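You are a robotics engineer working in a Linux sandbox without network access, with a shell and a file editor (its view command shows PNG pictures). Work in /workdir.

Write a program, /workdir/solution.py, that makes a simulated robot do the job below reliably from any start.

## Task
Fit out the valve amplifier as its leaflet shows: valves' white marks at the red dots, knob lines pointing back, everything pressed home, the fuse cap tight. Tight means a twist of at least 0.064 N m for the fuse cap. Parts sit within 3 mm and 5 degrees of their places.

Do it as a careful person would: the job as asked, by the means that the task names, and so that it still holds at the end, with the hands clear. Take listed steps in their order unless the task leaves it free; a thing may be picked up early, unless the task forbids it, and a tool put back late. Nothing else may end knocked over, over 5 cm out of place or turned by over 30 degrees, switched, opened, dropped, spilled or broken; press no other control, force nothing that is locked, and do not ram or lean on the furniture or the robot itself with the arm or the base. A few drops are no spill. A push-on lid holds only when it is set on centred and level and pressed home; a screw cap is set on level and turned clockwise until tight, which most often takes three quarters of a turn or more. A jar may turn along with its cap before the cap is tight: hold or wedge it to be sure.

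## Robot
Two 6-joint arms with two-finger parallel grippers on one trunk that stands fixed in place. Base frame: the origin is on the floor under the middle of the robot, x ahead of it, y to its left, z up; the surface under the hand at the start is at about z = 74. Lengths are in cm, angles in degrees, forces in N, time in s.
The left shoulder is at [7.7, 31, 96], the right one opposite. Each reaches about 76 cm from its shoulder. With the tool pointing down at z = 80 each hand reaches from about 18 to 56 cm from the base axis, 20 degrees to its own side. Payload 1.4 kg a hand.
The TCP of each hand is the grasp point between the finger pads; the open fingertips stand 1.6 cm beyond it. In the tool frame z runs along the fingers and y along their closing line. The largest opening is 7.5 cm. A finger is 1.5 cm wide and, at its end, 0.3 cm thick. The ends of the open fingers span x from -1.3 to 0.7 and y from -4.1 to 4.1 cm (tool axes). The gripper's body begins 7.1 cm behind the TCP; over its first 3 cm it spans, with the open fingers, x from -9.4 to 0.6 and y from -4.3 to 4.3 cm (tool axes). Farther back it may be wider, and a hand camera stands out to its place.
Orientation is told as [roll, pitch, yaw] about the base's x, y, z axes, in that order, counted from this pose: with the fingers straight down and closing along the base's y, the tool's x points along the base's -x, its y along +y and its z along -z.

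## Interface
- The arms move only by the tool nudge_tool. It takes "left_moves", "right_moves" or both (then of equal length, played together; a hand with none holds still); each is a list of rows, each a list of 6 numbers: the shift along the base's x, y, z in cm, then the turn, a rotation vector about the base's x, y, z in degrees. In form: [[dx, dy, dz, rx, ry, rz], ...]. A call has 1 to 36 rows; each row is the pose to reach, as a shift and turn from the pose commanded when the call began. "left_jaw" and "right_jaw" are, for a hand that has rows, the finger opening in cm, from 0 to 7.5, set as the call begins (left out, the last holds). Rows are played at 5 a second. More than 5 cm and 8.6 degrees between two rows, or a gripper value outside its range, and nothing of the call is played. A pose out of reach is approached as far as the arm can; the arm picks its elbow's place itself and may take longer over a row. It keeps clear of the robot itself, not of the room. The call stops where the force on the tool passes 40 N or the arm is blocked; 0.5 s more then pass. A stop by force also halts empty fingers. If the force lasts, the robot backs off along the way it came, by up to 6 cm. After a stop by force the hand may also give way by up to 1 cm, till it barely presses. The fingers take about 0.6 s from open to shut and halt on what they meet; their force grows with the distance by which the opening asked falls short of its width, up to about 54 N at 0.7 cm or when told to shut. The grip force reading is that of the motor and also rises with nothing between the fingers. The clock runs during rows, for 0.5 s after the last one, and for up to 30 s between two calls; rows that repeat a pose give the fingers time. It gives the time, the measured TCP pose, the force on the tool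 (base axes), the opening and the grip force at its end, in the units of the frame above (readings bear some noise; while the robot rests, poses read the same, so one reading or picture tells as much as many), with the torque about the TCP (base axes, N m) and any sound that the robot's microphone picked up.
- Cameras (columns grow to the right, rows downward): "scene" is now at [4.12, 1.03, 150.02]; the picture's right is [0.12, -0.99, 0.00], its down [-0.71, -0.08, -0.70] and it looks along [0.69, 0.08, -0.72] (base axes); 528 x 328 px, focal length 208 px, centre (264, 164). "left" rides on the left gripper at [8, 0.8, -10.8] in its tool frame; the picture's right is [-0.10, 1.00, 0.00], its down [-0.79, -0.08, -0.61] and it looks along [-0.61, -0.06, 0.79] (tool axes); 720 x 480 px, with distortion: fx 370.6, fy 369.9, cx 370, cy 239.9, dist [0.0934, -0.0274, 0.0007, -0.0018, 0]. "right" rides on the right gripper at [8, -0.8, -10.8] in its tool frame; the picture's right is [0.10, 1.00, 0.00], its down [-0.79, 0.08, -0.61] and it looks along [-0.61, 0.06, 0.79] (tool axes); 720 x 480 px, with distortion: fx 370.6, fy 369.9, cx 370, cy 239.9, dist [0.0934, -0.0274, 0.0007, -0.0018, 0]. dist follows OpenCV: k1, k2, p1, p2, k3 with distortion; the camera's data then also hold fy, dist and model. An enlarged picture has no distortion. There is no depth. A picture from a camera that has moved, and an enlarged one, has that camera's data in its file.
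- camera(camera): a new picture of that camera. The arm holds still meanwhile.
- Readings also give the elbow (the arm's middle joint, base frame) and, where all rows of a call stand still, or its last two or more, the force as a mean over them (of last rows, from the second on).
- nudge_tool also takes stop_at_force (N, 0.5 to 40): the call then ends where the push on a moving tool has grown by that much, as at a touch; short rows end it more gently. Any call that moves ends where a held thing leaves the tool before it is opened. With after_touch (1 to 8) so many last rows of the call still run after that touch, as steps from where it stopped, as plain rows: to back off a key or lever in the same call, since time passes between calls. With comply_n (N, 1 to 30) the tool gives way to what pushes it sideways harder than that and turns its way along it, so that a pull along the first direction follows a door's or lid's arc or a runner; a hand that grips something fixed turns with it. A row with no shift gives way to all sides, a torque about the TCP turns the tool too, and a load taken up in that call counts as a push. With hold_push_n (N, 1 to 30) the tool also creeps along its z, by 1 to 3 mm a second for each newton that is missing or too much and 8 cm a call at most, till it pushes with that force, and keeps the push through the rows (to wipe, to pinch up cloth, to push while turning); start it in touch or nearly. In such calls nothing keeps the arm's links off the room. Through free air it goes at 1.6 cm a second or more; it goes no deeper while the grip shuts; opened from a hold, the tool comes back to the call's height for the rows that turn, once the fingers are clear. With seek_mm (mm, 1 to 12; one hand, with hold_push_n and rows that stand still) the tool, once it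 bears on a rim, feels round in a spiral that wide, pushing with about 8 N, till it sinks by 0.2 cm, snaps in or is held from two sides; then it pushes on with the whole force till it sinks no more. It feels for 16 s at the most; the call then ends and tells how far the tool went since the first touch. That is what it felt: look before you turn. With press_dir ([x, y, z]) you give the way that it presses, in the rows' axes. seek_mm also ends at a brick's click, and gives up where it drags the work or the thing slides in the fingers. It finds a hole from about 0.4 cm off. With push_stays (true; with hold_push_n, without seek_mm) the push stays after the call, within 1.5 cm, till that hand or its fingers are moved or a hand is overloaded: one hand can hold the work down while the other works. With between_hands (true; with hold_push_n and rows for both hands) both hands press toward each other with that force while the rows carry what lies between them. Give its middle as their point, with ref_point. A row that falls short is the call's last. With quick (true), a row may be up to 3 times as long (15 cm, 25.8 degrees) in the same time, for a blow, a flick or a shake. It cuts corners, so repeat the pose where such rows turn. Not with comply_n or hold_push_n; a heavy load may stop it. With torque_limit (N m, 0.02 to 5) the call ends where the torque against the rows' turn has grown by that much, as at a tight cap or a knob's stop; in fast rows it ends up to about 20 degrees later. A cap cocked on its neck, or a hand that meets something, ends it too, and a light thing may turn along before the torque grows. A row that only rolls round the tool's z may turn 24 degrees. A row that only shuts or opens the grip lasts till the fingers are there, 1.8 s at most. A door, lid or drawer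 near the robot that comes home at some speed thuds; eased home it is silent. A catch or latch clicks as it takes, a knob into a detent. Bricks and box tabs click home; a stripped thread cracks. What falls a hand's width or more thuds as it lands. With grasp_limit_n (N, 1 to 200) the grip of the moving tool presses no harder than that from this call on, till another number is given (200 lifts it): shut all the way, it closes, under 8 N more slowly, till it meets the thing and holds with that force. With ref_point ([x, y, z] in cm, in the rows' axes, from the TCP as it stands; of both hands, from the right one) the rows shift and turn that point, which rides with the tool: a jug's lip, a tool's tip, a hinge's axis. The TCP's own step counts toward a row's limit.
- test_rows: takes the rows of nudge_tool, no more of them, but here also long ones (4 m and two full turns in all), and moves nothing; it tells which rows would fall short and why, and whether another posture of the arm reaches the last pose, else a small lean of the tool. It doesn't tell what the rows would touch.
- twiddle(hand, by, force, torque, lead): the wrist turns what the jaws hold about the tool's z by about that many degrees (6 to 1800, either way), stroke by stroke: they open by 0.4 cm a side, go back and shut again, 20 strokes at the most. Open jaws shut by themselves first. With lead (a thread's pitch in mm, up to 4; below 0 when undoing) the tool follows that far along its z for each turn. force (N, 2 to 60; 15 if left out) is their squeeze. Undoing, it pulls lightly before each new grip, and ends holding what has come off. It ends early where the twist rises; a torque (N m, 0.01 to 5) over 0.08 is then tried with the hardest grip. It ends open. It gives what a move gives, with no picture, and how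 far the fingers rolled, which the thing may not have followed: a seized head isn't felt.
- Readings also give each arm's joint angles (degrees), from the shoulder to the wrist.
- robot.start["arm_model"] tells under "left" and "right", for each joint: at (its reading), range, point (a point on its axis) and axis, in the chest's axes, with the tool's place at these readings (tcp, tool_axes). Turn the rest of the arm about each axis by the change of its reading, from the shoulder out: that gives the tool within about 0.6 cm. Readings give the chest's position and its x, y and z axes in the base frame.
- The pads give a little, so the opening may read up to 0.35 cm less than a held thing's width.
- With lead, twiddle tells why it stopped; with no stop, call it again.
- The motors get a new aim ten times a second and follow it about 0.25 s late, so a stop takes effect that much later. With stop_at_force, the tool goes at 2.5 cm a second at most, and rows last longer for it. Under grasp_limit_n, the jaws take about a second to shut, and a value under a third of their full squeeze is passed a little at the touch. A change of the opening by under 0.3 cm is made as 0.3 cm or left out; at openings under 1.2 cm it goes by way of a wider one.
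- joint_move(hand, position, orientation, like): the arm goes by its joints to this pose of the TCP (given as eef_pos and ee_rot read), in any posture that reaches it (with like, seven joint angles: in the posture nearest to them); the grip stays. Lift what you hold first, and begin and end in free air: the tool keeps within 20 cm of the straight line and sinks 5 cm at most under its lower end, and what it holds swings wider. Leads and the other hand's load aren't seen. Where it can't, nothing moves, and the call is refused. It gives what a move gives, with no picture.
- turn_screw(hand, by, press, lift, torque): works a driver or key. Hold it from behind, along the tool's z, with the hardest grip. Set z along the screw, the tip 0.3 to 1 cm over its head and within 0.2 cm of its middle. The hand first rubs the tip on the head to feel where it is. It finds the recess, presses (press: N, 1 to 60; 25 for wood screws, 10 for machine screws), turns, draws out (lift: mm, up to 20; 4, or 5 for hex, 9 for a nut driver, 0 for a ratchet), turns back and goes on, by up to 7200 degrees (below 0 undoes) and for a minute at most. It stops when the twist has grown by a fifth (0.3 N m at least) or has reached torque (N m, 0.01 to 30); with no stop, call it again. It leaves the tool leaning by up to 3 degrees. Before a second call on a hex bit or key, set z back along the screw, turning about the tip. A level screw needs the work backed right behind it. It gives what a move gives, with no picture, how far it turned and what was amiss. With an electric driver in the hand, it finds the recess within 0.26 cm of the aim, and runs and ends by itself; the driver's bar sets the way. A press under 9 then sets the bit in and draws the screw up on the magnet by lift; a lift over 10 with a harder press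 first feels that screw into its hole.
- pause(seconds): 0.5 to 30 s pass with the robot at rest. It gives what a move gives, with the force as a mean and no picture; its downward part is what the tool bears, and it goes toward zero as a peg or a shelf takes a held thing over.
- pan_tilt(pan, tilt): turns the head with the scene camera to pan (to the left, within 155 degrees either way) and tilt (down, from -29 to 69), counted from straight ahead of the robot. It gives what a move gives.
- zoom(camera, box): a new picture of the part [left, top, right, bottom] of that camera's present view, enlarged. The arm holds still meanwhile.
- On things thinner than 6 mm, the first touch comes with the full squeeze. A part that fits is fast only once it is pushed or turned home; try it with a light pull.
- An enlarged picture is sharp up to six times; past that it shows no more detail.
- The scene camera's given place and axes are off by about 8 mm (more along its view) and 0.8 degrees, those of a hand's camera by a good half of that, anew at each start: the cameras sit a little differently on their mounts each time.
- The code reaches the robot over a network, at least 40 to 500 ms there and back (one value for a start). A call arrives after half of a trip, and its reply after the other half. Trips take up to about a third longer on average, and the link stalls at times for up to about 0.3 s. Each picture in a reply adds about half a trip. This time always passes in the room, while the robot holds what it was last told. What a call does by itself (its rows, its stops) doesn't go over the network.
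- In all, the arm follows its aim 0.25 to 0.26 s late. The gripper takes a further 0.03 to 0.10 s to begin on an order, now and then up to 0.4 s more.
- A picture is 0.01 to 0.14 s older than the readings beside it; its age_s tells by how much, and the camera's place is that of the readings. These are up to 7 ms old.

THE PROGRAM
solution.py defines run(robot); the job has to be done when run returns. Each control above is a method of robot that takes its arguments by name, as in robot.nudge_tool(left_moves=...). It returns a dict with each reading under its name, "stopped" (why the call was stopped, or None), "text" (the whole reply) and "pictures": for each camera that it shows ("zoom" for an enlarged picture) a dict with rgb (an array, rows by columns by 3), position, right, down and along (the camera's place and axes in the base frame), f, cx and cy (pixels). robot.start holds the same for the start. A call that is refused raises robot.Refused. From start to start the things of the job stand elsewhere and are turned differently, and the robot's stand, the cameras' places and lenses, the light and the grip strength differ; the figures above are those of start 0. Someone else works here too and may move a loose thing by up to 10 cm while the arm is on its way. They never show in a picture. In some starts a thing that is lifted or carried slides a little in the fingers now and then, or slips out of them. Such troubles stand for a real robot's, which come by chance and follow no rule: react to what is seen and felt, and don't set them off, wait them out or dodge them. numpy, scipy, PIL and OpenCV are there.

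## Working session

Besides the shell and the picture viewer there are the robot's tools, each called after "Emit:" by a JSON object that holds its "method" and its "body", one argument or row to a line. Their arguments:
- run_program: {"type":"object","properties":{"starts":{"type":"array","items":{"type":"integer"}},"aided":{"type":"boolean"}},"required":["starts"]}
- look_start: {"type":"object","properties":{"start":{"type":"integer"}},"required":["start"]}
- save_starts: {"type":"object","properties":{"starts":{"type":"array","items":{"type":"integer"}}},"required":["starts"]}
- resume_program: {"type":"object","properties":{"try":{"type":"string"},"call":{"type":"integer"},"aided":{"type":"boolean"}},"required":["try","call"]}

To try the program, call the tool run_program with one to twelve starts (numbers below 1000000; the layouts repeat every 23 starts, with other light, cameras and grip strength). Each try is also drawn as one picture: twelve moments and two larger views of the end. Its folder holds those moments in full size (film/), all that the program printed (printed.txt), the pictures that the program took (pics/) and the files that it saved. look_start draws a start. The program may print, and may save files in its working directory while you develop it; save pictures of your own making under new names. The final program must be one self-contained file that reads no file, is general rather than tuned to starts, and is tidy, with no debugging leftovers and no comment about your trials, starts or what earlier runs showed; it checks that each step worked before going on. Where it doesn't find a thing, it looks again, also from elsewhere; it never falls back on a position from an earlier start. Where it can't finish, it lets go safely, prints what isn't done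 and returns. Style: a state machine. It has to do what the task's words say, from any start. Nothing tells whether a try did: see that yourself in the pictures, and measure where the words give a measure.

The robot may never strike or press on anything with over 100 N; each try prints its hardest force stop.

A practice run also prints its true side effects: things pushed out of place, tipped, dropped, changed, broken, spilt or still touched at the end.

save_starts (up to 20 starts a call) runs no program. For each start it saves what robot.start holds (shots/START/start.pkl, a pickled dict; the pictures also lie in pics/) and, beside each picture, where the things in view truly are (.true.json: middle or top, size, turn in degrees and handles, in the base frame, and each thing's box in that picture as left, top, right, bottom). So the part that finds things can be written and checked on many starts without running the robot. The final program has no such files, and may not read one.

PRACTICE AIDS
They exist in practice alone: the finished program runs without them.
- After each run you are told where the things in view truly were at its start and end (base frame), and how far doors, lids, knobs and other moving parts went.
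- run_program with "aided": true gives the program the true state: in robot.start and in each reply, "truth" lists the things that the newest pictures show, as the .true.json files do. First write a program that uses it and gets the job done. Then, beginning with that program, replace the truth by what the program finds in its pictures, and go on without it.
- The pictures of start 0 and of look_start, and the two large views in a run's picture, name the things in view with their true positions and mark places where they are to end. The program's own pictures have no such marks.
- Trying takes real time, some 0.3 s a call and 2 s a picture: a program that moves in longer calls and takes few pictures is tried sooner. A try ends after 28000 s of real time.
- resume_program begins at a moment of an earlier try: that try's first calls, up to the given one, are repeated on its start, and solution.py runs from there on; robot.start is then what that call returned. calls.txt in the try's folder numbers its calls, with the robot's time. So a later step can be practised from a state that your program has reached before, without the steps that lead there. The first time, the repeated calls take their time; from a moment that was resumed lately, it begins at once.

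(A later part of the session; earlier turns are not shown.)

```bash
cd /workdir && cat src/see.py src/plan.py
```

```text
# ------------------------------------------------------ measuring from near by

GOOD = 0.5    # share of its marks that a model has to meet


def calibrate_mount(arm, view):
    """Find where the hand camera truly sits from the open fingers in its picture."""
    T, marks = inverse(arm.mount), finger_marks(arm.opening)
    depths = [shifted(T, (0, 0, d)) for d in np.arange(-1.6, 1.7, 0.2)]
    starts = search(view, marks, T, disc(1.6, 0.08, arm.mount[:3, 0], arm.mount[:3, 1]), depths, 0.08, 3)
    spread = variances(1, 1, 1, 0.4, 0.4, 0.4)
    best = max((refine(view, lambda _: marks, start, start, spread, (0.2, 0.12, 0.08, 0.05, 0.05)) for start in starts),
               key=lambda fit: fit.support)
    if best.support > 0.75:
        arm.mount = inverse(best.T)
    return best.support > 0.75


def moved_screens(T, screens):
    return [(shape, T @ at, margin) for shape, at, margin in screens]


class Subject:
    """A thing in a camera's view, with all that may hide it. Its poses are given in the camera's frame.

    A round thing may prove to be turned about its axis; that spin is kept apart from the fitted pose."""

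    def __init__(self, thing, expected, viewer, room):
        self.thing, self.expected, self.spin, self.turn_seen = thing, expected, np.eye(4), False
        self.fixed = moved_screens(inverse(viewer.camera @ expected), room.screens(thing))
        self.hand = viewer.hand(0.07 if thing in room.parts else 0.15)

    def screens(self, T):
        return moved_screens(inverse(self.spin), self.fixed + moved_screens(inverse(T), self.hand))

    def marks(self, T):
        return self.thing.marks(inverse(T @ self.spin)[:3, 3], self.screens(T)).moved(self.spin)

    def fit(self, view, spread):
        """Fit from the expected pose; where that is poor, search as far round it as it is in doubt."""
        expected, doubt = self.expected, math.sqrt(np.linalg.eigvalsh(spread[:3, :3])[-1])
        fits = [refine(view, self.marks, expected, expected, spread, (0.3, 0.2, 0.12, 0.07, 0.05))]
        if fits[0].support < 0.75:
            grain = float(np.clip(doubt / 3, 0.06, 0.2))
            heights = math.sqrt(spread[2, 2]) * (np.linspace(-1.5, 1.5, 5) if doubt > 0.4 else vec(-1.5, 0, 1.5))
            turns = math.sqrt(spread[5, 5]) * np.linspace(-2, 2, 7) if self.thing.angular else (0,)
            variants = [expected @ pose((0, 0, z), rot_z(turn)) for turn in turns for z in heights]
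            reaches = [reach for reach in (0.5, 0.4, 0.3, 0.2, 0.12, 0.07, 0.05) if reach <= 2.5 * grain + 0.06]
            for start in search(view, self.marks(expected), expected, disc(min(3 * doubt + 0.4, 4.5), grain), variants, grain, 3):
                fits.append(refine(view, self.marks, start, expected, spread, reaches))
        return self.spun(view, max(fits, key=lambda fit: fit.merit), spread)

    def spun(self, view, fit, spread):
        """The fit once more, if the thing's stripe lies elsewhere than the fit has it."""
        if self.thing.badge is None or fit.support < GOOD:
            return fit
        turn = self.thing.badge.turn(view, fit.T, [(self.thing.opaque, np.eye(4), -0.04)] + self.screens(fit.T))
        self.turn_seen = turn is not None and self.thing.match(view, fit.T, self.screens(fit.T)) > 0
        if turn is None or abs(turn) < 3:
            return fit
        drift = own_step(fit.T, self.expected)[5]
        self.spin = pose(rotation=rot_z(turn + drift))
        return refine(view, self.marks, fit.T @ pose(rotation=rot_z(-drift)), self.expected, spread, (0.07, 0.05))


def in_sight(viewer, thing, room):
    """The share of a standing thing's marks that the camera should see from where it is."""
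    T = inverse(viewer.camera) @ thing.place
    marks = visible_marks(viewer.lens, T, Subject(thing, T, viewer, room).marks(T))
    return len(marks) / len(thing.marks(inverse(T)[:3, 3], []))


def sight(arm, view, thing, room):
    """Find a standing thing in the hand camera's picture; correct the belief about hand and thing by it."""
    expected, slopes = arm.belief.expect(arm.joints, arm.mount, thing)
    spread = slopes @ arm.belief.covariance @ slopes.T
    if thing is room.amplifier:
        spread += variances(0.02, 0.02, 0.02, 0.05, 0.05, 0.05)
    else:
        ray = np.r_[0.008 * inverse(expected)[:3, 3], 0, 0, 0]
        spread += variances(0.03, 0.03, 0.03, 1.5, 1.5, 1.0) + np.outer(ray, ray)
    subject = Subject(thing, expected, arm, room)
    fit = subject.fit(view, spread)
    if fit.support > GOOD:
        arm.belief.learn(slopes, spread, own_step(fit.T, expected), fit.covariance)
        thing.place, thing.turn_seen = thing.place @ subject.spin, thing.turn_seen or subject.turn_seen
    return fit


def sight_seated(arm, view, part, room):
    """Find a part on its seat: the fit, and its shift and turn from there."""
    expected = inverse(arm.camera) @ room.seat(part)
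    subject = Subject(part, expected, arm, room)
    fit = subject.fit(view, variances(0.05, 0.05, 0.3, 0.5, 0.5, 4.0))
    return fit, own_step(fit.T @ subject.spin, expected)


def spread_in_hand(held, pivot, sigmas):
    """Covariance, in a held part's axes, of shifts and of turns about a pivot given in the tool's axes."""
    R, slopes = held[:3, :3], np.eye(6)
    slopes[:3, 3:] = np.radians(np.cross(np.eye(3), held[:3, 3] - pivot)).T
    slopes = np.vstack([R.T @ slopes[:3], R.T @ slopes[3:]]) * sigmas
    return slopes @ slopes.T


def sight_bent(arm, view, room, force):
    """Find the amplifier while a push bends the arm, which teaches nothing about the arm at rest."""
    expected = inverse(arm.camera) @ room.amplifier.place
    spread = spread_in_hand(arm.mount @ expected, np.zeros(3), (1 + force / 5) * vec(0.12, 0.12, 0.12, 0.4, 0.4, 0.4))
    return Subject(room.amplifier, expected, arm, room).fit(view, spread)


def held_spread(held, part):
    return spread_in_hand(held, vec(*part.pad), vec(0.25, 0.08, 0.25, 1.5, 2.5, 1.5))


def sight_slid(arm, view, part, room):
    """Look for the held part wherever it may have slid or swung to between the fingers."""
    expected, gripped = inverse(arm.mount) @ arm.held, apply(inverse(arm.held), part.pad)[2]
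    subject, across = Subject(part, expected, arm, room), inverse(arm.held)[:3, 1]
    ahead = unit(np.cross(across, UP))
    turns = [pose(rotation=rot(roll * ahead + swing * across)) for roll in range(-12, 13, 2) for swing in range(-24, 25, 6)]

    def fitted(start):
        return refine(view, subject.marks, start, start, held_spread(arm.mount @ start, part), (0.2, 0.12, 0.07, 0.05))

    fits = [fitted(expected)]
    for slide in np.arange(-3.0, 0.7, 0.6):
        if fits[0].support < 0.8 and gripped - slide < part.body.top + 1.2:
            slid, pivot = expected @ pose((0, 0, slide)), pose((0, 0, min(gripped - slide, part.shoulder)))
            variants = [slid @ pivot @ turn @ inverse(pivot) for turn in turns]
            fits += map(fitted, search(view, subject.marks(slid), slid, disc(0.45, 0.1, UP, ahead), variants, 0.1, 2))
    fit = max(fits, key=lambda fit: fit.support * min(1.0, fit.count / 50) + 0.08 * (fit is fits[0]))
    if fit is not fits[0] and fit.support > GOOD:
        arm.held = arm.mount @ fit.T
    return fit


def sight_held(arm, view, part, room):
    """Measure how the part sits between the fingers."""
    expected, spread = inverse(arm.mount) @ arm.held, held_spread(arm.held, part)
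    subject = Subject(part, expected, arm, room)
    fit = subject.fit(view, spread)
    if fit.support > GOOD:
        arm.held = arm.mount @ refine(view, subject.marks, fit.T, expected, spread, (0.04, 0.025, 0.025)).T @ subject.spin
    return fit
# ---------------------------------------------------------------- planning

SLACK = 1.4      # cm by which the jaws are opened wider than the part that they go for
SHALLOW = 0.6    # cm by which the fingers reach less far down a part that is only moved aside
APRON = Box((-30, -20, 0), (-13, 21, 0))    # where parts may be put aside, in front of the amplifier

# How a part is held and where it goes: onto its seat or, with a spot, to that pose on the table.
Plan = collections.namedtuple("Plan", "cost arm lean pick_heading seat_heading spot", defaults=[None])


class Room:
    """What stands on the table, as far as it has been found."""

    def __init__(self):
        self.amplifier, self.parts = Amplifier(), parts_in_order()
        self.blocks = [Block("valve block", 12.5, 12.5, 2.0, list(itertools.product((-3.6, 3.6), repeat=2))),
                       Block("fuse block", 3.6, 5.0, 1.6, [(0.0, 0.0)])]
        for part in self.parts:
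            part.holder = {Valve: self.blocks[0], Fuse: self.blocks[1]}.get(type(part))

    def riders(self, thing):
        """The parts that stand in a block, or that are fitted to the amplifier."""
        return [part for part in self.parts if part.holder is thing]

    def standing(self):
        """The things that stand on the table itself and matter to what is left to do."""
        return self.blocks + self.riders(None)

    def missing(self):
        return [thing for thing in self.standing() if thing.place is None]

    def forget(self, thing):
        """Have a thing looked for anew; for a part that stands in a block, that block."""
        thing = thing.holder or thing
        thing.likeness = 0.0
        thing.former = thing.former if thing.place is None else thing.place[:3, 3]
        for each in [thing] + self.riders(thing):
            each.place, each.turn_seen = None, False

    def furniture(self, without=None):
        """The amplifier's and the blocks' solids."""
        found = [(block.body, block.place) for block in self.blocks if block is not without and block.place is not None]
        if without is not self.amplifier and self.amplifier.place is not None:
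            found += [(shape, self.amplifier.place @ at) for shape, at in FITTINGS + CHASSIS]
        return found

    def loose(self, without=None):
        return [(part.body, part.place) for part in self.parts if part is not without and part.place is not None]

    def solids(self, without=None):
        walls = [(wall, self.amplifier.place) for wall in WALLS if self.amplifier.place is not None]
        return self.furniture(without) + self.loose(without) + walls

    def screens(self, thing):
        """What may hide a thing, each with the margin by which it does."""
        return ([(*solid, -0.06) for solid in self.furniture(thing)] + [(*solid, 0.08) for solid in self.loose(thing)]
                + [(ROBOT_PLATE, np.eye(4), 0.3)])

    def seat(self, part):
        return self.amplifier.place @ part.seat

    def place_amplifier(self, place):
        self.amplifier.place = place
        for part in self.riders(self.amplifier):
            part.place = self.seat(part)


def own_clearance(arm, q, skin):
    """Gap between the hand and the robot's own body, by which the robot judges its commands."""
    points = apply(arm.kinematics.frames(q)[2], skin)
    return min(ROBOT_PLATE.distance(points).min(), SHOULDER.distance(points - arm.kinematics.foot).min()) - 0.2


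def clearance(arm, q, skin, solids):
    """Least gap round the hand in a posture; the fingertips may come closer than the rest."""
    points = apply(arm.belief.tool(q), skin)
    allowance = np.interp(skin[:, 2], (0.0, 1.6), (0.0, 0.6))
    gap = min((points[:, 2] - TABLE + 1.5 * allowance).min(), own_clearance(arm, q, skin))
    for shape, place in solids:
        local = apply(inverse(place), points)
        if (np.maximum(local.min(axis=0) - shape.high, shape.low - local.max(axis=0)) < gap).all():
            gap = min(gap, (shape.distance(local) + allowance).min())
    return gap


def strain(arm, q):
    """How awkward a posture is for the arm: 0 when easy, infinite when it cannot be taken."""
    if q is None:
        return math.inf
    limits = arm.kinematics.limits
    spare = min((q - limits[:, 0]).min(), (limits[:, 1] - q).min(), q[2] - arm.kinematics.crank - 22)
    return math.inf if spare < 4 else 12 / spare + (abs(q[4] - 90) / 50) ** 2


def awkwardness(arm, tool, skin, solids, close, clear):
    """Cost of working at a pose, which is left by the shifts close, past things, and clear, in the open."""
    cost, gap = 0.0, math.inf
    for k, shift in enumerate([0, *close, *clear]):
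        q = arm.belief.joints_for(shifted(tool, shift))
        cost = max(cost, strain(arm, q))
        if cost < math.inf and k <= len(close):
            gap = min(gap, clearance(arm, q, skin, solids))
        if cost == math.inf or gap < 0.1:
            return math.inf
    return cost + 3 * max(0.0, 1.3 - gap) ** 2 / gap ** 0.5


def cheapest(plans):
    return min((plan for plan in plans if plan is not None and plan.cost < math.inf), key=lambda plan: plan.cost, default=None)


class Planner:
    """Finds the arm and the hold that take a part from where it stands to its seat."""

    def __init__(self, room, arms, part):
        self.room, self.arms, self.part = room, arms, part
        self.solids, self.wide = room.solids(without=part), Gripper(part.width + SLACK).skin()
        self.snug = Gripper(part.width + 0.7).skin()
        self.seatings = sorted((Plan(self.seating(arm, lean, turn), arm, lean, turn, turn)
                                for arm in arms for lean in part.leans for turn in part.turns), key=lambda plan: plan.cost)

    def best(self):
        direct = self.direct()
        if self.part.holder is not None or direct is not None and direct.cost < 5:
            return direct
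        return cheapest([direct, self.by_way_of_spot()])

    def seating(self, arm, lean, turn):
        """Cost of a hold at the seat. To press, the command has to lead far beyond where the hand stays."""
        part = self.part
        tool = self.room.seat(part) @ part.hold(turn, lean)
        cost = awkwardness(arm, tool, self.snug, self.solids, [2.5 * UP], [(part.gates[0] + 4) * UP])
        if cost < math.inf and part.fastening == "press":
            q = arm.belief.joints_for(tool)
            for force in (15.0, 28.0):
                led = q + arm.wind_up(q, force, inverse(part.hold(turn, lean))[:3, 3])
                cost += 4 * max(0.0, 0.6 - own_clearance(arm, led, self.snug)) + 10 * (not arm.allows(led))
        return cost + (turn / 70) ** 2 + ((lean - 25) / 20) ** 2

    def picking(self, arm, tool):
        back = -tool[:3, 2]
        return awkwardness(arm, tool, self.wide, self.solids, (3 * UP, 3 * back, 7 * back), (8 * UP, 11 * back))

    def direct(self):
        """A round part may be taken from any side; one with a stripe only from the side that its seat asks for."""
        part, best, tried = self.part, None, set()
        for plan in self.seatings:
            if plan.cost >= (best.cost if best else math.inf):
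                break
            if part.badge or (plan.arm, plan.lean) not in tried:
                tried.add((plan.arm, plan.lean))
                for heading in [plan.seat_heading] if part.badge else range(-180, 180, 15):
                    cost = plan.cost + self.picking(plan.arm, part.place @ part.hold(heading, plan.lean))
                    best = cheapest([best, plan._replace(cost=cost, pick_heading=heading)])
        return best

    def by_way_of_spot(self):
        """Take the part by its top however that can be done, and stand it where it can be taken for its seat."""
        part, seating = self.part, cheapest(self.seatings)

        def by_top(arm, lean, heading, place):
            tool = place @ part.hold(heading, lean, SHALLOW)
            cost = awkwardness(arm, tool, self.wide, self.solids, [-k * tool[:3, 2] for k in (2, 4, 7)], ())
            return Plan(cost + (lean / 50) ** 2, arm, lean, heading, heading, place)

        first = cheapest(by_top(arm, lean, heading, part.place) for arm in self.arms
                         for lean in range(-40, 51, 5) for heading in range(-180, 180, 10))
        if first is None or seating is None:
            return None
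        first = cheapest(by_top(first.arm, first.lean + lean, first.pick_heading + turn, part.place)
                         for lean in (-2.5, 0, 2.5) for turn in (-6, -3, 0, 3, 6))
        points = [point for point in apply(self.room.amplifier.place, APRON.grid(4.0, 0.0))
                  if all(shape.distance(apply(inverse(at), point + UP)) > 6 for shape, at in self.solids)]
        plans = []
        for point, yaw in itertools.product(points, range(0, 360, 20)):
            plan = by_top(first.arm, first.lean, first.pick_heading, pose(point, rot_z(yaw)))
            if plan.cost < 3:
                again = self.picking(seating.arm, plan.spot @ part.hold(seating.seat_heading, seating.lean))
                plans.append(plan._replace(cost=first.cost + plan.cost + again + seating.cost))
        return cheapest(plans)


def plan_sweep(room, arm, part, plan):
    """The range of headings through which the hand can turn the part on its seat."""
    solids, skin = room.solids(without=part), Gripper(part.width + 1.0).skin()

    def limit(step):
        heading = plan.seat_heading
        while abs(heading - plan.seat_heading) < 60:
            q = arm.belief.joints_for(room.seat(part) @ part.hold(heading + step, plan.lean))
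            if strain(arm, q) > 3 or clearance(arm, q, skin, solids) < 0.9:
                break
            heading += step
        return heading

    return limit(-5), limit(5)


def plan_view(room, arms, point, distance, turn, lean_wanted):
    """An arm and a pose from which its camera sees the point in the free half of its picture."""
    solids, skin, options = room.solids(), Gripper(7.5).skin(), []
    facing = bearing(room.amplifier.place[:3, 0]) + turn
    for arm in arms:
        for heading in range(-180, 180, 15):
            for lean in range(lean_wanted - 40, lean_wanted + 31, 10):
                R = hand_rotation(facing + heading, lean)
                eye = point - distance * R @ arm.mount[:3, :3] @ unit(vec(0, -0.3, 1))
                tool = pose(eye - R @ arm.mount[:3, 3], R)
                q = arm.belief.joints_for(tool)
                cost = strain(arm, q) + (heading / 45) ** 2 + ((lean - lean_wanted) / 18) ** 2
                if cost < math.inf:
                    options.append((cost, len(options), arm, q, tool, eye))
    for _, _, arm, q, tool, eye in sorted(options):
        screened = hidden(point[None], eye, [(ROBOT_PLATE, np.eye(4), 1.0)])[0]
        if not screened and clearance(arm, q, skin, solids) > 2.5:
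            return arm, tool
    return None, None


def plan_route(arm, goal, skin, solids):
    """Postures that lead the hand to the goal with room to spare: straight there, or up and over."""
    first, last = arm.joints, arm.belief.joints_for(goal)
    if last is None:
        return None
    ends = [(arm.belief.tool(q)[:3, 3], clearance(arm, q, skin, solids)) for q in (first, last)]
    least = min(0.3, ends[0][1] - 0.2, ends[1][1] - 0.2)

    def shortfall(start, end):
        worst = 0.0
        for share in np.linspace(0, 1, 3 + int(np.abs(end - start).max() / 2.5))[1:]:
            q = start + share * (end - start)
            here, gap = arm.belief.tool(q)[:3, 3], clearance(arm, q, skin, solids)
            if gap < least:
                return math.inf
            worst = max(worst, min([3.0] + [min(room - 0.15, 1.0) + 0.15 * np.linalg.norm(here - at) for at, room in ends]) - gap)
        return worst

    def exits(q):
        """Ways from a posture up into the open, each with its length."""
        T, found = arm.belief.tool(q), [(0.0, [q])]
        inward = unit((arm.kinematics.foot - T[:3, 3]) * (1, 1, 0))
        for top, back in itertools.product((89, 95, 101, 107), (0, 6, 13, -7)):
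            rise = top - T[2, 3]
            way = [arm.belief.joints_for(shifted(T, UP * rise * share + inward * back * share ** 2)) for share in (0.33, 0.67, 1.0)]
            if rise > 0 and all(step is not None and arm.allows(step) for step in way):
                found.append((rise + abs(back), [q] + way))
        return found

    known, best = {}, (math.inf, None)

    def leg(way):
        if id(way) not in known:
            known[id(way)] = max((shortfall(a, b) for a, b in zip(way, way[1:])), default=0.0)
        return known[id(way)]

    options = [(a + b, out, back) for (a, out), (b, back) in itertools.product(exits(first), exits(last))]
    for _, out, back in sorted(options, key=lambda option: option[0]):
        worst = max(leg(out), leg(back))
        if worst < best[0]:
            worst = max(worst, shortfall(out[-1], back[-1]))
        if worst < best[0]:
            best = worst, out[1:] + back[::-1]
        if worst <= 0:
            break
    return best[1]
```

```bash
cd /workdir && cat src/vision.py; cat exp/dbg.py exp/f1.py exp/u.py exp/r.py exp/aid.py
```

```text
# ------------------------------------------------------------------ solids

class Solid:
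    """A shape between the corners low and high, which tells how far points lie outside it."""
    low = high = None

    def corners(self):
        return np.array(list(itertools.product(*zip(self.low, self.high))))


class Lathe(Solid):
    """A solid of revolution about z, given by (radius, height) corners from the bottom up."""

    def __init__(self, profile):
        self.r, self.z = np.array(profile, float).T
        self.radius, self.bottom, self.top = self.r.max(), self.z[0], self.z[-1]
        self.low, self.high = vec(-self.radius, -self.radius, self.bottom), vec(self.radius, self.radius, self.top)

    def radius_at(self, z):
        return np.interp(z, self.z + np.arange(len(self.z)) * 1e-6, self.r)

    def distance(self, points):
        out = np.hypot(points[..., 0], points[..., 1]) - self.radius_at(points[..., 2])
        beyond = np.maximum(self.bottom - points[..., 2], points[..., 2] - self.top)
        return np.where((out > 0) & (beyond > 0), np.hypot(out, beyond), np.maximum(out, beyond))


class Box(Solid):
    def __init__(self, low, high):
        self.low, self.high = vec(*low), vec(*high)
        self.middle, self.half = (self.high + self.low) / 2, (self.high - self.low) / 2

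    def distance(self, points):
        d = np.abs(points - self.middle) - self.half
        return np.linalg.norm(np.maximum(d, 0), axis=-1) + np.minimum(d.max(axis=-1), 0)

    def grid(self, step, height):
        x, y = np.meshgrid(*(np.arange(self.low[k], self.high[k], step) for k in (0, 1)))
        return np.c_[x.ravel(), y.ravel(), np.full(x.size, height)]


class Gripper(Solid):
    """The hand in its tool frame, at a given opening."""
    Z = vec(-6.0, -5.2, -4.6, -3.6, -2.8, -1.6, -0.5, 1.6)
    BACK = vec(-9.7, -9.6, -7.5, -5.6, -4.7, -3.5, -2.6, -0.8)
    THICK = vec(2.6, 2.6, 2.6, 1.9, 1.5, 1.05, 0.7, 0.3)
    FRONT = 0.55

    def __init__(self, opening):
        self.gap = opening / 2
        wide = max(4.4, self.gap + 2.6, 5.5 - self.gap)
        self.rack = Box((-9.7, -wide, -8.5), (0.7, wide, -5.8))
        self.low, self.high = self.rack.low, vec(0.7, wide, self.Z[-1])

    def distance(self, points):
        x, y, z = points[..., 0], np.abs(points[..., 1]) - self.gap, points[..., 2]
        finger = np.maximum.reduce([x - self.FRONT, 0.75 * (np.interp(z, self.Z, self.BACK) - x), -y,
                                    y - np.interp(z, self.Z, self.THICK), z - self.Z[-1], self.Z[0] - z])
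        return np.minimum(finger, self.rack.distance(points))

    def skin(self):
        """Points on the hand's surface: the fingers first, then rack, motor and camera."""
        fingers = []
        for z in np.linspace(self.Z[-1], self.Z[0], 12):
            back, thick = np.interp(z, self.Z, self.BACK), np.interp(z, self.Z, self.THICK)
            for x in np.linspace(back, self.FRONT, 2 + int((self.FRONT - back) / 1.5)):
                fingers += [(x, side * (self.gap + t), z) for side in (-1, 1) for t in (0, thick)]
        wide = self.rack.half[1]
        body = [(x, y, z) for x in np.linspace(-9.7, 0.7, 7) for y in np.linspace(-wide, wide, 7)
                for z in (-5.8, -8.5)]
        body += [(-4.4 + 3.2 * math.cos(a), 3.2 * math.sin(a), z) for z in (-11, -13, -15, -17, -19, -21)
                 for a in np.arange(0, 6.28, 0.785)]
        body += [(x, 0, -11.5) for x in (0.5, 2, 3.5, 5, 6.5)]
        body += [(8.5 + 1.7 * math.cos(a), y, -11.8 + 1.7 * math.sin(a)) for y in (-2, 0, 2)
                 for a in np.arange(0, 6.28, 1.57)]
        return np.array(fingers + body)


def hidden(points, eye, solids):
    """Which points are screened from the eye by solids, each as (shape, pose, margin)."""
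    screened = np.zeros(len(points), bool)
    for shape, place, margin in solids:
        back = inverse(place)
        start = apply(back, points)
        way = apply(back, eye) - start + 1e-9
        length = np.linalg.norm(way, axis=1)
        way /= length[:, None]
        first, last = (shape.low - margin - start) / way, (shape.high + margin - start) / way
        near = np.maximum(np.minimum(first, last).max(axis=1), 0.1)
        far = np.minimum(np.maximum(first, last).min(axis=1), length)
        hit = (near < far) & ~screened
        if hit.any():
            steps = np.linspace(near[hit], far[hit], int(np.clip((far - near)[hit].max() / 0.13, 4, 70)), axis=1)
            screened[hit] = (shape.distance(start[hit, None] + way[hit, None] * steps[..., None]) < margin).any(axis=1)
    return screened


# ---------------------------------------------------------------- pictures

class View:
    """A picture with its lens; points are given in the camera's own frame."""

    def __init__(self, picture):
        self.rgb = np.asarray(picture["rgb"], np.float32)
        self.size = vec(self.rgb.shape[1], self.rgb.shape[0])
        self.focal = vec(picture["f"], picture.get("fy") or picture["f"])
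        self.centre = vec(picture["cx"], picture["cy"]) - 0.5
        self.dist = np.array(picture.get("dist") if picture.get("dist") is not None else [0] * 5, float)
        u, _, vt = np.linalg.svd(np.array([picture["right"], picture["down"], picture["along"]], float).T)
        self.pose = pose(picture["position"], u @ vt)

    def project(self, points):
        depth = np.maximum(points[..., 2], 0.5)
        x, y = points[..., 0] / depth, points[..., 1] / depth
        if self.dist.any():
            k1, k2, p1, p2, k3 = self.dist
            r = np.minimum(x * x + y * y, 2.0)
            gain = 1 + r * (k1 + r * (k2 + r * k3))
            x, y = (x * gain + 2 * p1 * x * y + p2 * (r + 2 * x * x),
                    y * gain + 2 * p2 * x * y + p1 * (r + 2 * y * y))
        return np.stack([x, y], axis=-1) * self.focal + self.centre

    def rays(self, pixels):
        flat = ((np.asarray(pixels, float) - self.centre) / self.focal).reshape(-1, 1, 2)
        flat = cv2.undistortPoints(flat, np.eye(3), self.dist).reshape(-1, 2)
        return unit(np.c_[flat, np.ones(len(flat))])

    def contains(self, pixels, border=3):
        return ((pixels > border) & (pixels < self.size - 1 - border)).all(axis=-1)

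    def sample(self, pixels, image=None):
        """Colours (or values of another image of this size) at the pixels."""
        image = self.rgb if image is None else image
        flat = np.asarray(pixels, np.float32).reshape(-1, 2)
        padded = np.resize(flat, (-(-len(flat) // 1024), 1024, 2))
        values = cv2.remap(image, padded, None, cv2.INTER_LINEAR, borderMode=cv2.BORDER_REPLICATE)
        return values.reshape((-1,) + image.shape[2:])[:len(flat)].reshape(pixels.shape[:-1] + image.shape[2:])


# ------------------------------------------------- fitting models to pictures

class Marks:
    """Points of a model: on edges (with their tangents) or the middles of small dark spots."""

    def __init__(self, points=(), tangents=(), spot=0.0):
        self.points = np.array(points, float).reshape(-1, 3)
        self.tangents = np.broadcast_to(np.array(tangents, float).reshape(-1, 3), self.points.shape)
        self.spot = np.broadcast_to(np.array(spot, float), len(self.points))

    def __add__(self, other):
        return Marks(np.r_[self.points, other.points], np.r_[self.tangents, other.tangents],
                     np.r_[self.spot, other.spot])

    def __getitem__(self, keep):
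        return Marks(self.points[keep], self.tangents[keep], self.spot[keep])

    def __len__(self):
        return len(self.points)

    def moved(self, T):
        return Marks(apply(T, self.points), self.tangents @ T[:3, :3].T, self.spot)


def line_marks(start, end, spacing):
    start, end = vec(*start), vec(*end)
    count = max(1, int(np.linalg.norm(end - start) / spacing))
    return Marks(start + (end - start) * (np.arange(count)[:, None] + 0.5) / count, unit(end - start))


def ring_marks(radius, height, spacing):
    angle = np.linspace(0, 2 * np.pi, max(12, int(2 * np.pi * radius / spacing)), endpoint=False)
    c, s = np.cos(angle), np.sin(angle)
    return Marks(np.c_[radius * c, radius * s, 0 * c + height], np.c_[-s, c, 0 * c])


def flank_marks(lower, upper, eye, spacing):
    """The two outline edges of the cone between two (radius, height) corners."""
    (r1, z1), (r2, z2) = lower, upper
    cosine = (r1 + (r2 - r1) / (z2 - z1) * (eye[2] - z1)) / max(math.hypot(eye[0], eye[1]), 1e-6)
    marks = Marks()
    if abs(cosine) < 0.97:
        for side in (-1, 1):
            a = math.atan2(eye[1], eye[0]) + side * math.acos(cosine)
            c, s = math.cos(a), math.sin(a)
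            marks += line_marks((r1 * c, r1 * s, z1), (r2 * c, r2 * s, z2), spacing)
    return marks


def dome_marks(radius, base, top, eye):
    """The outline of a dome, half an ellipsoid, that rises from the height base to top."""
    size, centre = vec(radius, radius, top - base), vec(0, 0, base)
    toward = (eye - centre) / size
    far = toward @ toward
    side = unit(np.cross(UP, toward))
    up, angle = unit(np.cross(toward, side)), np.linspace(0.1, np.pi - 0.1, 24)[:, None]
    points = toward / far + math.sqrt(max(1 - 1 / far, 0)) * (np.cos(angle) * side + np.sin(angle) * up)
    return Marks(centre + size * points, unit(size * (np.cos(angle) * up - np.sin(angle) * side)))


def normals_of(view, T, marks):
    """Pixels of the marks, their normals in the picture and the pixels to a cm there."""
    inside = apply(T, marks.points)
    pixels = view.project(inside)
    along = unit(view.project(apply(T, marks.points + 0.01 * marks.tangents)) - pixels + 1e-9)
    return pixels, along[:, ::-1] * (1, -1), view.focal[0] / inside[:, 2]


def find_edges(view, T, marks, reach):
    """For each mark the nearest strong edge across it: pixel, normal and weight."""
    pixels, normals, scale = normals_of(view, T, marks)
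    span = max(1.5, reach * float(np.median(scale)))
    step = max(0.5, span / 12)
    half = int(span / step) + 6
    across = np.arange(-half, half + 1) * step
    aside = np.linspace(-1, 1, 5) * float(np.clip(0.04 * np.median(scale), 1.2, 4))
    grid = (pixels[:, None, None] + normals[:, None, None] * across[:, None, None]
            + (normals[:, ::-1] * (1, -1))[:, None, None] * aside[:, None])
    profile = view.sample(grid).mean(axis=2)
    blur = max(0.9 / step, 1.0)
    slope = np.linalg.norm(ndimage.gaussian_filter1d(profile, blur, axis=1, order=1), axis=-1) * blur
    level = ndimage.gaussian_filter1d(profile.mean(axis=-1), 2 * blur, axis=1)
    strength = slope / (0.012 * level + 0.7)
    peak = (slope >= np.roll(slope, 1, 1)) & (slope > np.roll(slope, -1, 1)) & (np.abs(across) <= span)
    merit = peak * strength / (strength + 4) * np.exp(-(across / span) ** 2)
    row, best = np.arange(len(pixels)), np.clip(merit.argmax(axis=1), 1, len(across) - 2)
    a, b, c = (slope[row, best + k] for k in (-1, 0, 1))
    offset = across[best] + step * np.clip(0.5 * (a - c) / np.minimum(a - 2 * b + c, -1e-6), -1, 1)
    weight = np.clip((strength[row, best] - 1.0) / 2.5, 0, 1) * peak[row, best]
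    return pixels + normals * offset[:, None], normals, weight


def find_spots(view, T, marks, reach):
    """For each mark the middle of the nearest dark spot in its level plane: pixel and weight."""
    found, weight = np.zeros((len(marks), 2)), np.zeros(len(marks))
    for size in np.unique(marks.spot):
        which = marks.spot == size
        step = size / 3
        half = int((reach + 2.5 * size) / step)
        axis = np.arange(-half, half + 1) * step
        grid = np.stack(np.meshgrid(axis, axis, [0.0], indexing="ij"), axis=-1)[:, :, 0]
        shade = view.sample(view.project(apply(T, marks.points[which, None, None] + grid)))[..., 1]
        wide = ndimage.gaussian_filter(shade, (0, 4.5, 4.5), mode="nearest")
        dark = 1 - ndimage.gaussian_filter(shade, (0, 2, 2), mode="nearest") / (wide + 1)
        far = np.linalg.norm(grid, axis=-1)
        peak = (dark == ndimage.maximum_filter(dark, (1, 3, 3))) & (far <= reach + step)
        merit = peak * np.clip(dark, 0, 0.1) * np.exp(-(far / (reach + step)) ** 2)
        row = np.arange(which.sum())
        i, j = np.clip(np.unravel_index(merit.reshape(len(row), -1).argmax(axis=1), far.shape), 1, 2 * half - 1)
        middle = dark[row, i, j]
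        point, roundness = marks.points[which] + grid[i, j], []
        for k, (a, c) in enumerate(((dark[row, i - 1, j], dark[row, i + 1, j]),
                                    (dark[row, i, j - 1], dark[row, i, j + 1]))):
            curve = np.minimum(a - 2 * middle + c, -1e-6)
            point[:, k] += step * np.clip(0.5 * (a - c) / curve, -1, 1)
            roundness.append(-curve)
        found[which] = view.project(apply(T, point))
        weight[which] = (np.clip((middle - 0.015) / 0.03, 0, 1) * peak[row, i, j]
                         * (np.minimum(*roundness) > 0.15 * np.maximum(*roundness)))
    return found, weight


class Fit:
    """A model's pose in the camera's frame, the share of its marks that were met, and its covariance."""

    def __init__(self, T, support, count, covariance):
        self.T, self.support, self.count, self.covariance = T, support, count, covariance
        self.merit = support * math.sqrt(count)


def variances(*sigmas):
    return np.diag(np.square(sigmas))


def nudged(T, step):
    return T @ pose(step[:3], rot(step[3:]))


def own_step(T, start):
    """The step, in the model's own axes, that leads from start to T."""
    d = inverse(start) @ T
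    return np.r_[d[:3, 3], rotvec(d[:3, :3])]


def pixel_slopes(view, T, points):
    base = view.project(apply(T, points))
    return base, np.stack([(view.project(apply(nudged(T, e * 0.01), points)) - base) / 0.01 for e in np.eye(6)], -1)


def visible_marks(view, T, marks):
    inside = apply(T, marks.points)
    return marks[view.contains(view.project(inside)) & (inside[:, 2] > 2)]


def refine(view, marks_for, T, prior, spread, reaches):
    """Move the model onto the picture's edges and spots, searching ever less far."""
    stiffness = np.linalg.inv(spread)
    support, total, normal = 0.0, 0, stiffness
    for reach in reaches:
        marks, pairs = visible_marks(view, T, marks_for(T)), []
        edges, spots = marks[marks.spot == 0], marks[marks.spot > 0]
        total = len(edges) + 4 * len(spots)
        if total < 8:
            return Fit(T, 0.0, total, spread)
        if len(edges):
            pairs.append((edges.points, *find_edges(view, T, edges, reach), 1.0))
        if len(spots):
            found, weight = find_spots(view, T, spots, reach)
            pairs += [(spots.points, found, np.tile(axis, (len(spots), 1)), weight, 2.0) for axis in np.eye(2)]
        for _ in range(3):
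            normal, pull, support = stiffness.copy(), -stiffness @ own_step(T, prior), 0.0
            for points, found, across, weight, worth in pairs:
                pixels, slopes = pixel_slopes(view, T, points)
                miss = ((found - pixels) * across).sum(axis=1)
                J = np.einsum("nk,nkp->np", across, slopes)
                noise = np.maximum(0.35 * reach * view.focal[0] / apply(T, points)[:, 2], 0.6)
                agree = weight / (1 + (miss / noise) ** 2) ** 2
                w = worth * agree / noise ** 2 / 2
                normal += J.T @ (J * w[:, None])
                pull += J.T @ (w * miss)
                support += worth * (np.minimum(2 * weight, 1) * (np.abs(miss) < 1.5 * noise)).sum()
            T = nudged(T, np.linalg.solve(normal, pull))
    return Fit(T, support / total, total, np.linalg.inv(normal))


def evidence_maps(view, blur):
    """Blurred maps of edge direction (three tensor parts) and of small dark spots."""
    smooth = cv2.GaussianBlur(view.rgb, (0, 0), max(0.8, blur / 4))
    gain = max(0.9, blur / 4) / (0.012 * smooth.mean(axis=2) + 0.7) / 8
    gx, gy = (cv2.Sobel(smooth, cv2.CV_32F, *order) * gain[..., None] for order in ((1, 0), (0, 1)))
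    tensor = np.stack([(gx * gx).sum(2), (gx * gy).sum(2), (gy * gy).sum(2)], axis=-1)
    tensor /= (tensor[..., 0] + tensor[..., 2] + 9)[..., None]
    green = cv2.GaussianBlur(view.rgb[..., 1], (0, 0), 0.7)
    size = 2 * int(2.5 * blur) + 3
    ground = cv2.morphologyEx(green, cv2.MORPH_CLOSE, np.ones((size, size), np.uint8))
    dark = np.clip(4 * (1 - green / (ground + 1)) - 0.4, 0, 1) * (ground > 0.7 * np.percentile(green, 80))
    dark = cv2.dilate(dark.astype(np.float32), np.ones((int(blur) | 1,) * 2, np.uint8))
    return cv2.GaussianBlur(np.dstack([tensor, dark]).astype(np.float32), (0, 0), 0.7 * blur)


def search(view, marks, T, shifts, variants, grain, keep):
    """The best few poses among the variants of T, each shifted by each of the shifts (model axes)."""
    marks = visible_marks(view, T, marks)
    if len(marks) < 6:
        return [T]
    marks = marks[(marks.spot > 0) | (np.arange(len(marks)) % (1 + len(marks) // 220) == 0)]
    maps = evidence_maps(view, max(1.0, grain * view.focal[0] / np.median(apply(T, marks.points)[:, 2])))
    scores = []
    for variant in variants:
        base, slopes = pixel_slopes(view, variant, marks.points)
        nx, ny = normals_of(view, variant, marks)[1].T
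        pixels = base + np.einsum("nkp,sp->snk", slopes[..., :3], shifts)
        m = view.sample(pixels, maps)
        edge = m[..., 0] * (nx * nx - 0.5 * ny * ny) + 3 * m[..., 1] * nx * ny + m[..., 2] * (ny * ny - 0.5 * nx * nx)
        scores.append((np.where(marks.spot > 0, 3 * m[..., 3], edge) * view.contains(pixels)).sum(axis=1))
    scores = np.array(scores)
    best, score, chosen = scores.argmax(axis=0), scores.max(axis=0), []
    for _ in range(keep):
        k = int(score.argmax())
        chosen.append(variants[best[k]] @ pose(shifts[k]))
        score[np.linalg.norm(shifts - shifts[k], axis=1) < 3 * grain] = -np.inf
    return chosen


def disc(radius, step, first=(1, 0, 0), second=(0, 1, 0)):
    """A grid of shifts over a disc in the plane of two directions."""
    axis = np.arange(-int(radius / step), int(radius / step) + 1) * step
    a, b = (g.ravel() for g in np.meshgrid(axis, axis))
    return (np.outer(a, first) + np.outer(b, second))[np.hypot(a, b) <= radius]
import pickle, time, traceback, copy, base64
np.set_printoptions(precision=2,suppress=True,linewidth=220)
LOGF=open('log.txt','w'); KEEPF=open('keep.pkl','wb'); JOB=[None]; LAST={}
def log(*a): print(*a,file=LOGF,flush=True)
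def keep(**k): pickle.dump(k,KEEPF); KEEPF.flush()
def ncall(): return JOB[0].link.robot._n-1+globals().get('OFFSET',0)
def truth_of(part):
    j=JOB[0]; c=[t for t in j.link.reading.get('truth') or [] if part is not None and t['name']==TRUE_NAME.get(part.name,part.name)]
    at=(j.arm.tool@j.arm.held)[:3,3] if j.arm is not None and j.arm.held is not None and part is j.part else part.place[:3,3] if part is not None and part.place is not None else 0
    return min(c,key=lambda t:np.linalg.norm(vec(*t['centre'])-at)) if c else None
def tstr(t): return '' if t is None else 'T%s/%g/%g'%(tuple(t['centre']),t['yaw']+90,t['tilt'])
def snapshot(j):
    robot=j.link.robot; reading=j.link.reading; j.link.robot=j.link.reading=None; rgb=[a.lens.rgb for a in j.arms+[j.head]]
    for a in j.arms+[j.head]: a.lens.rgb=None
    first=j.__dict__.pop('prepare',None); b=freeze(j)
    j.link.robot,j.link.reading=robot,reading
    for a,r in zip(j.arms+[j.head],rgb): a.lens.rgb=r
    return b
class _P(pickle.Pickler):
    def persistent_id(s,o): return o.__name__ if isinstance(o,type) and globals().get(o.__name__) is o and (o.__name__=='Plan' or o.__module__ not in ('builtins','collections')) and not o.__module__.startswith(('numpy','scipy')) else None
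class _U(pickle.Unpickler):
    def persistent_load(s,n): return globals()[n]
def freeze(o):
    import io; f=io.BytesIO(); _P(f,4).dump(o); return f.getvalue()
def thaw(b):
    import io; return _U(io.BytesIO(b)).load()
_call=Link.call
def call(s,name,**k):
    r=_call(s,name,**k); j=JOB[0]; a=j.arm if j else None
    extra=[l for l in r['text'].split('\n') if l.startswith('heard') or 'short' in l]
    if a is not None and (j.verbose or extra or r['stopped']):
        rows=k.get(a.side+'_moves'); cmd=stepped(a.command,np.array(rows[-1])) if rows else a.command; qc=a.kinematics.solve(cmd)
        where='off=%s'%j.offset()[[0,1,2,3,4,5]] if a.held is not None else 'p=%s'%a.tool[:3,3]
        log(f"   #{ncall()} {name[:5]}{len(rows or [])} t={r['time']:.0f} {where} tr={None if qc is None else qc-a.joints} Fz={a.force[2]:.0f} Mz={r[a.side+'_torque'][2]} o={a.opening}/{r[a.side+'_finger_force']}",tstr(truth_of(j.part)),r['stopped'] or '',*extra)
    return r
Link.call=call
_vinit=View.__init__
def vinit(s,p): _vinit(s,p); s.n=ncall() if JOB[0] else -1
View.__init__=vinit
def _wrap(f,kind):
    def g(arm,view,thing,room,*a,**k):
        views=[view]
        j=JOB[0]; before=arm.tool; held=arm.held; place=thing.place; t=time.process_time(); snap=snapshot(j)
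        fit=f(arm,view,thing,room,*a,**k)
        keep(kind=kind,name=thing.name,ns=[v.n for v in views],side=arm.side,job=snap,reading={k:v for k,v in j.link.reading.items() if k not in('pictures',)},T=fit.T,support=fit.support,count=fit.count)
        more=''
        if kind in('held','slid'): more='dheld=%s'%own_step(arm.held,held)
        elif thing is not room.amplifier: more='at=%s %.0f d=%s %s'%(thing.place[:3,3],rotvec(thing.place[:3,:3])[2],difference(thing.place,place)[[0,1,2,5]],tstr(truth_of(thing)))
        if fit.count>8 or thing is not room.amplifier: log(f'  #{views[-1].n} {kind} {thing.name} {fit.support:.2f}/{fit.count} dtool={difference(arm.tool,before)}',more,'off=%s'%j.offset() if arm.held is not None else '','%.1fs'%(time.process_time()-t))
        return fit
    return g
sight=_wrap(sight,'sight'); sight_held=_wrap(sight_held,'held'); sight_slid=_wrap(sight_slid,'slid')
_hul=Job.height_under_load
def hul(j,f):
    snap=snapshot(j); h=_hul(j,f); keep(kind='load',name='amplifier',n=ncall(),job=snap,h=h); log(f'  #{ncall()} height {h:.2f} read {j.offset()[2]:.2f} at {f} N',tstr(truth_of(j.part))); return h
Job.height_under_load=hul
class Halt(BaseException): pass
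STATES='prepare find_amplifier survey search choose inspect approach reach grasp lift set_aside carry align insert press lower set_on screw regrip release check recover finish'.split()+globals().get('MORE_STATES',[])
def _state(name):
    f=getattr(Job,name)
    def g(j):
        p=j.plan
        log(f"[{ncall()}] {name} {j.part and j.part.name} t={j.link.reading['time']:.0f} cpu={time.process_time():.0f}",(p.arm.side,p.lean,p.pick_heading,p.seat_heading,round(float(p.cost),1),None if p.spot is None else p.spot[:2,3]) if name=='approach' else '')
        keep(kind='state',name=name,part=j.part and j.part.name,n=ncall(),job=snapshot(j))
        if globals().get('UNTIL') and UNTIL(j,name): raise Halt()
        try: return f(j)
        except (Trouble,j.link.robot.Refused) as e: log('TROUBLE',name,j.part and j.part.name,repr(e)); raise
    g.__name__=name; setattr(Job,name,g)
for _n in STATES: _state(_n)
def drive(j,first=None):
    JOB[0]=j
    if first: j.prepare=getattr(j,first)
    try: j.run()
    except Halt: pass
    except Exception: log(traceback.format_exc()); print(traceback.format_exc()[-600:])
_seated=sight_seated
def sight_seated(arm,view,part,room):
    snap=snapshot(JOB[0]); fit,off=_seated(arm,view,part,room)
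    keep(kind='seated',name=part.name,ns=[view.n],side=arm.side,job=snap,reading={k:v for k,v in JOB[0].link.reading.items() if k!='pictures'},T=fit.T,support=fit.support,count=fit.count)
    log(f'  #{view.n} seated {part.name} {fit.support:.2f}/{fit.count} off={off}',tstr(truth_of(part))); return fit,off
def resumed(robot,blob):
    j=thaw(base64.b64decode(blob)); j.link.robot,j.link.reading,j.link.sounds=robot,robot.start,[]; JOB[0]=j; return j
Job.verbose=True

SEEN={}
def note_truth(r):
    for t in r.get('truth') or []:
        if JOB[0] and JOB[0].part is None: SEEN[(t['name'],tuple(t['centre']))]=t
_pic=Viewer.picture
def pic(s):
    r=s.link.robot.camera(camera=s.name); note_truth(r); return View(r['pictures'][s.name])
Viewer.picture=pic
_oinit=Outlook.__init__
def oinit(s,viewer,view,room):
    _oinit(s,viewer,view,room); keep(kind='outlook',name=viewer.name,n=view.n,job=snapshot(JOB[0]),reading={k:v for k,v in JOB[0].link.reading.items() if k!='pictures'}); log(f'  #{view.n} outlook {viewer.name} eye={s.eye}')
Outlook.__init__=oinit
_meas=Outlook.measure
def meas(s,thing,guess,view,doubt):
    t=time.process_time(); f=_meas(s,thing,guess,view,doubt)
    keep(kind='measure',name=thing.name,n=view.n,o=s.view.n,viewer=s.viewer.name,guess=guess,doubt=doubt,T=f.fit.T,support=f.fit.support,count=f.fit.count,place=f.place,likeness=f.likeness,job=snapshot(JOB[0]))
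    log(f'  #{view.n} measure {thing.name} guess={guess[:2,3]} -> {f.place[:2,3]} {bearing(f.place[:3,0]):.0f}{"*" if f.turn_seen else ""} s={f.fit.support:.2f}/{f.fit.count} like={f.likeness:.2f} m={f.match} {time.process_time()-t:.1f}s')
    return f
Outlook.measure=meas
def compare(j):
    room=j.room; T=list(SEEN.values()); keep(kind='truth',truth=T)
    a=[t for t in T if t['name']=='valve amplifier']
    if not a or room.amplifier.place is None: return
    A=pose((*a[0]['centre'][:2],74),rot_z(a[0]['yaw']+90))@pose((-.2,.1,0)); W=A@inverse(room.amplifier.place)
    log('CMP amp',own_step(room.amplifier.place,A)[[0,1,5]])
    for th in room.blocks+room.parts:
        c=[t for t in T if t['name']==TRUE_NAME.get(th.name,th.name)]
        if th.place is None: log('CMP',th.name,'MISSING',[t['centre'] for t in c]); continue
        P=W@th.place
        if not c: log('CMP',th.name,'no truth',P[:2,3]); continue
        t=min(c,key=lambda t:np.linalg.norm(P[:2,3]-t['centre'][:2]))
        log('CMP',th.name,P[:2,3]-t['centre'][:2],('%.0f%s'%(wrap(bearing(P[:3,0])-t['yaw']-90),'' if th.turn_seen or th.angular else '?')) if th.badge or th.angular else '')
def run(robot):
    j=Job(robot); JOB[0]=j; drive(j)
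UNTIL=None
def run(robot):
    j=resumed(robot,BLOB)
    for p,f in zip(j.room.parts,parts_in_order()):
        k={a:getattr(p,a) for a in ('place','holder','turn_seen','former','likeness')}; p.__dict__.clear(); p.__dict__.update(f.__dict__); p.__dict__.update(k)
    drive(j,STATE)
TRUE_NAME={'rectifier':'red rectifier valve','output R':'black output valve','output L':'black output valve','driver':'small driver valve','shield':'valve shield','fuse':'glass fuse','fuse cap':'fuse cap','small knob':'small knob','large knob':'large knob'}
CENTRE={'rectifier':3.65,'output R':3.95,'output L':3.95,'driver':3.0,'shield':4.8,'fuse':1.6,'fuse cap':1.1,'small knob':.94,'large knob':.94}
def true_pose(part,t): return pose(vec(*t['centre'])-UP*CENTRE[part.name],rot_z(t['yaw']+90))
def room_from_truth(room,things,amp=None):
    by=lambda n:[t for t in things if t['name']==n]
    flat=lambda t:pose((t['centre'][0],t['centre'][1],74),rot_z(t['yaw']+90))
    room.amplifier.place=(flat(by('valve amplifier')[0]) if by('valve amplifier') else amp)@pose((-.2,.1,0))
    for b in room.blocks:
        if by(b.name): b.place=flat(by(b.name)[0])
    for p in room.parts:
        c=by(TRUE_NAME[p.name])
        if p.name=='fuse' and not c: c=[dict(t,centre=list(t['centre'][:2])+[76.0]) for t in by('fuse block')]
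        if p.name.startswith('output'):
            c=sorted(c,key=lambda t:apply(inverse(room.amplifier.place),t['centre'])[0])[p.name=='output L':]
        if c: p.place=true_pose(p,c[0]); p.place[2,3]=74+p.stands
def amp_of(n):
    n%=23
    return pose((36.8,39.6,74),rot_z(45)) if n in (10,13,18) else pose((39.6,-36.8,74),rot_z(-45)) if n in (11,14,21) else pose((54,2,74))
```

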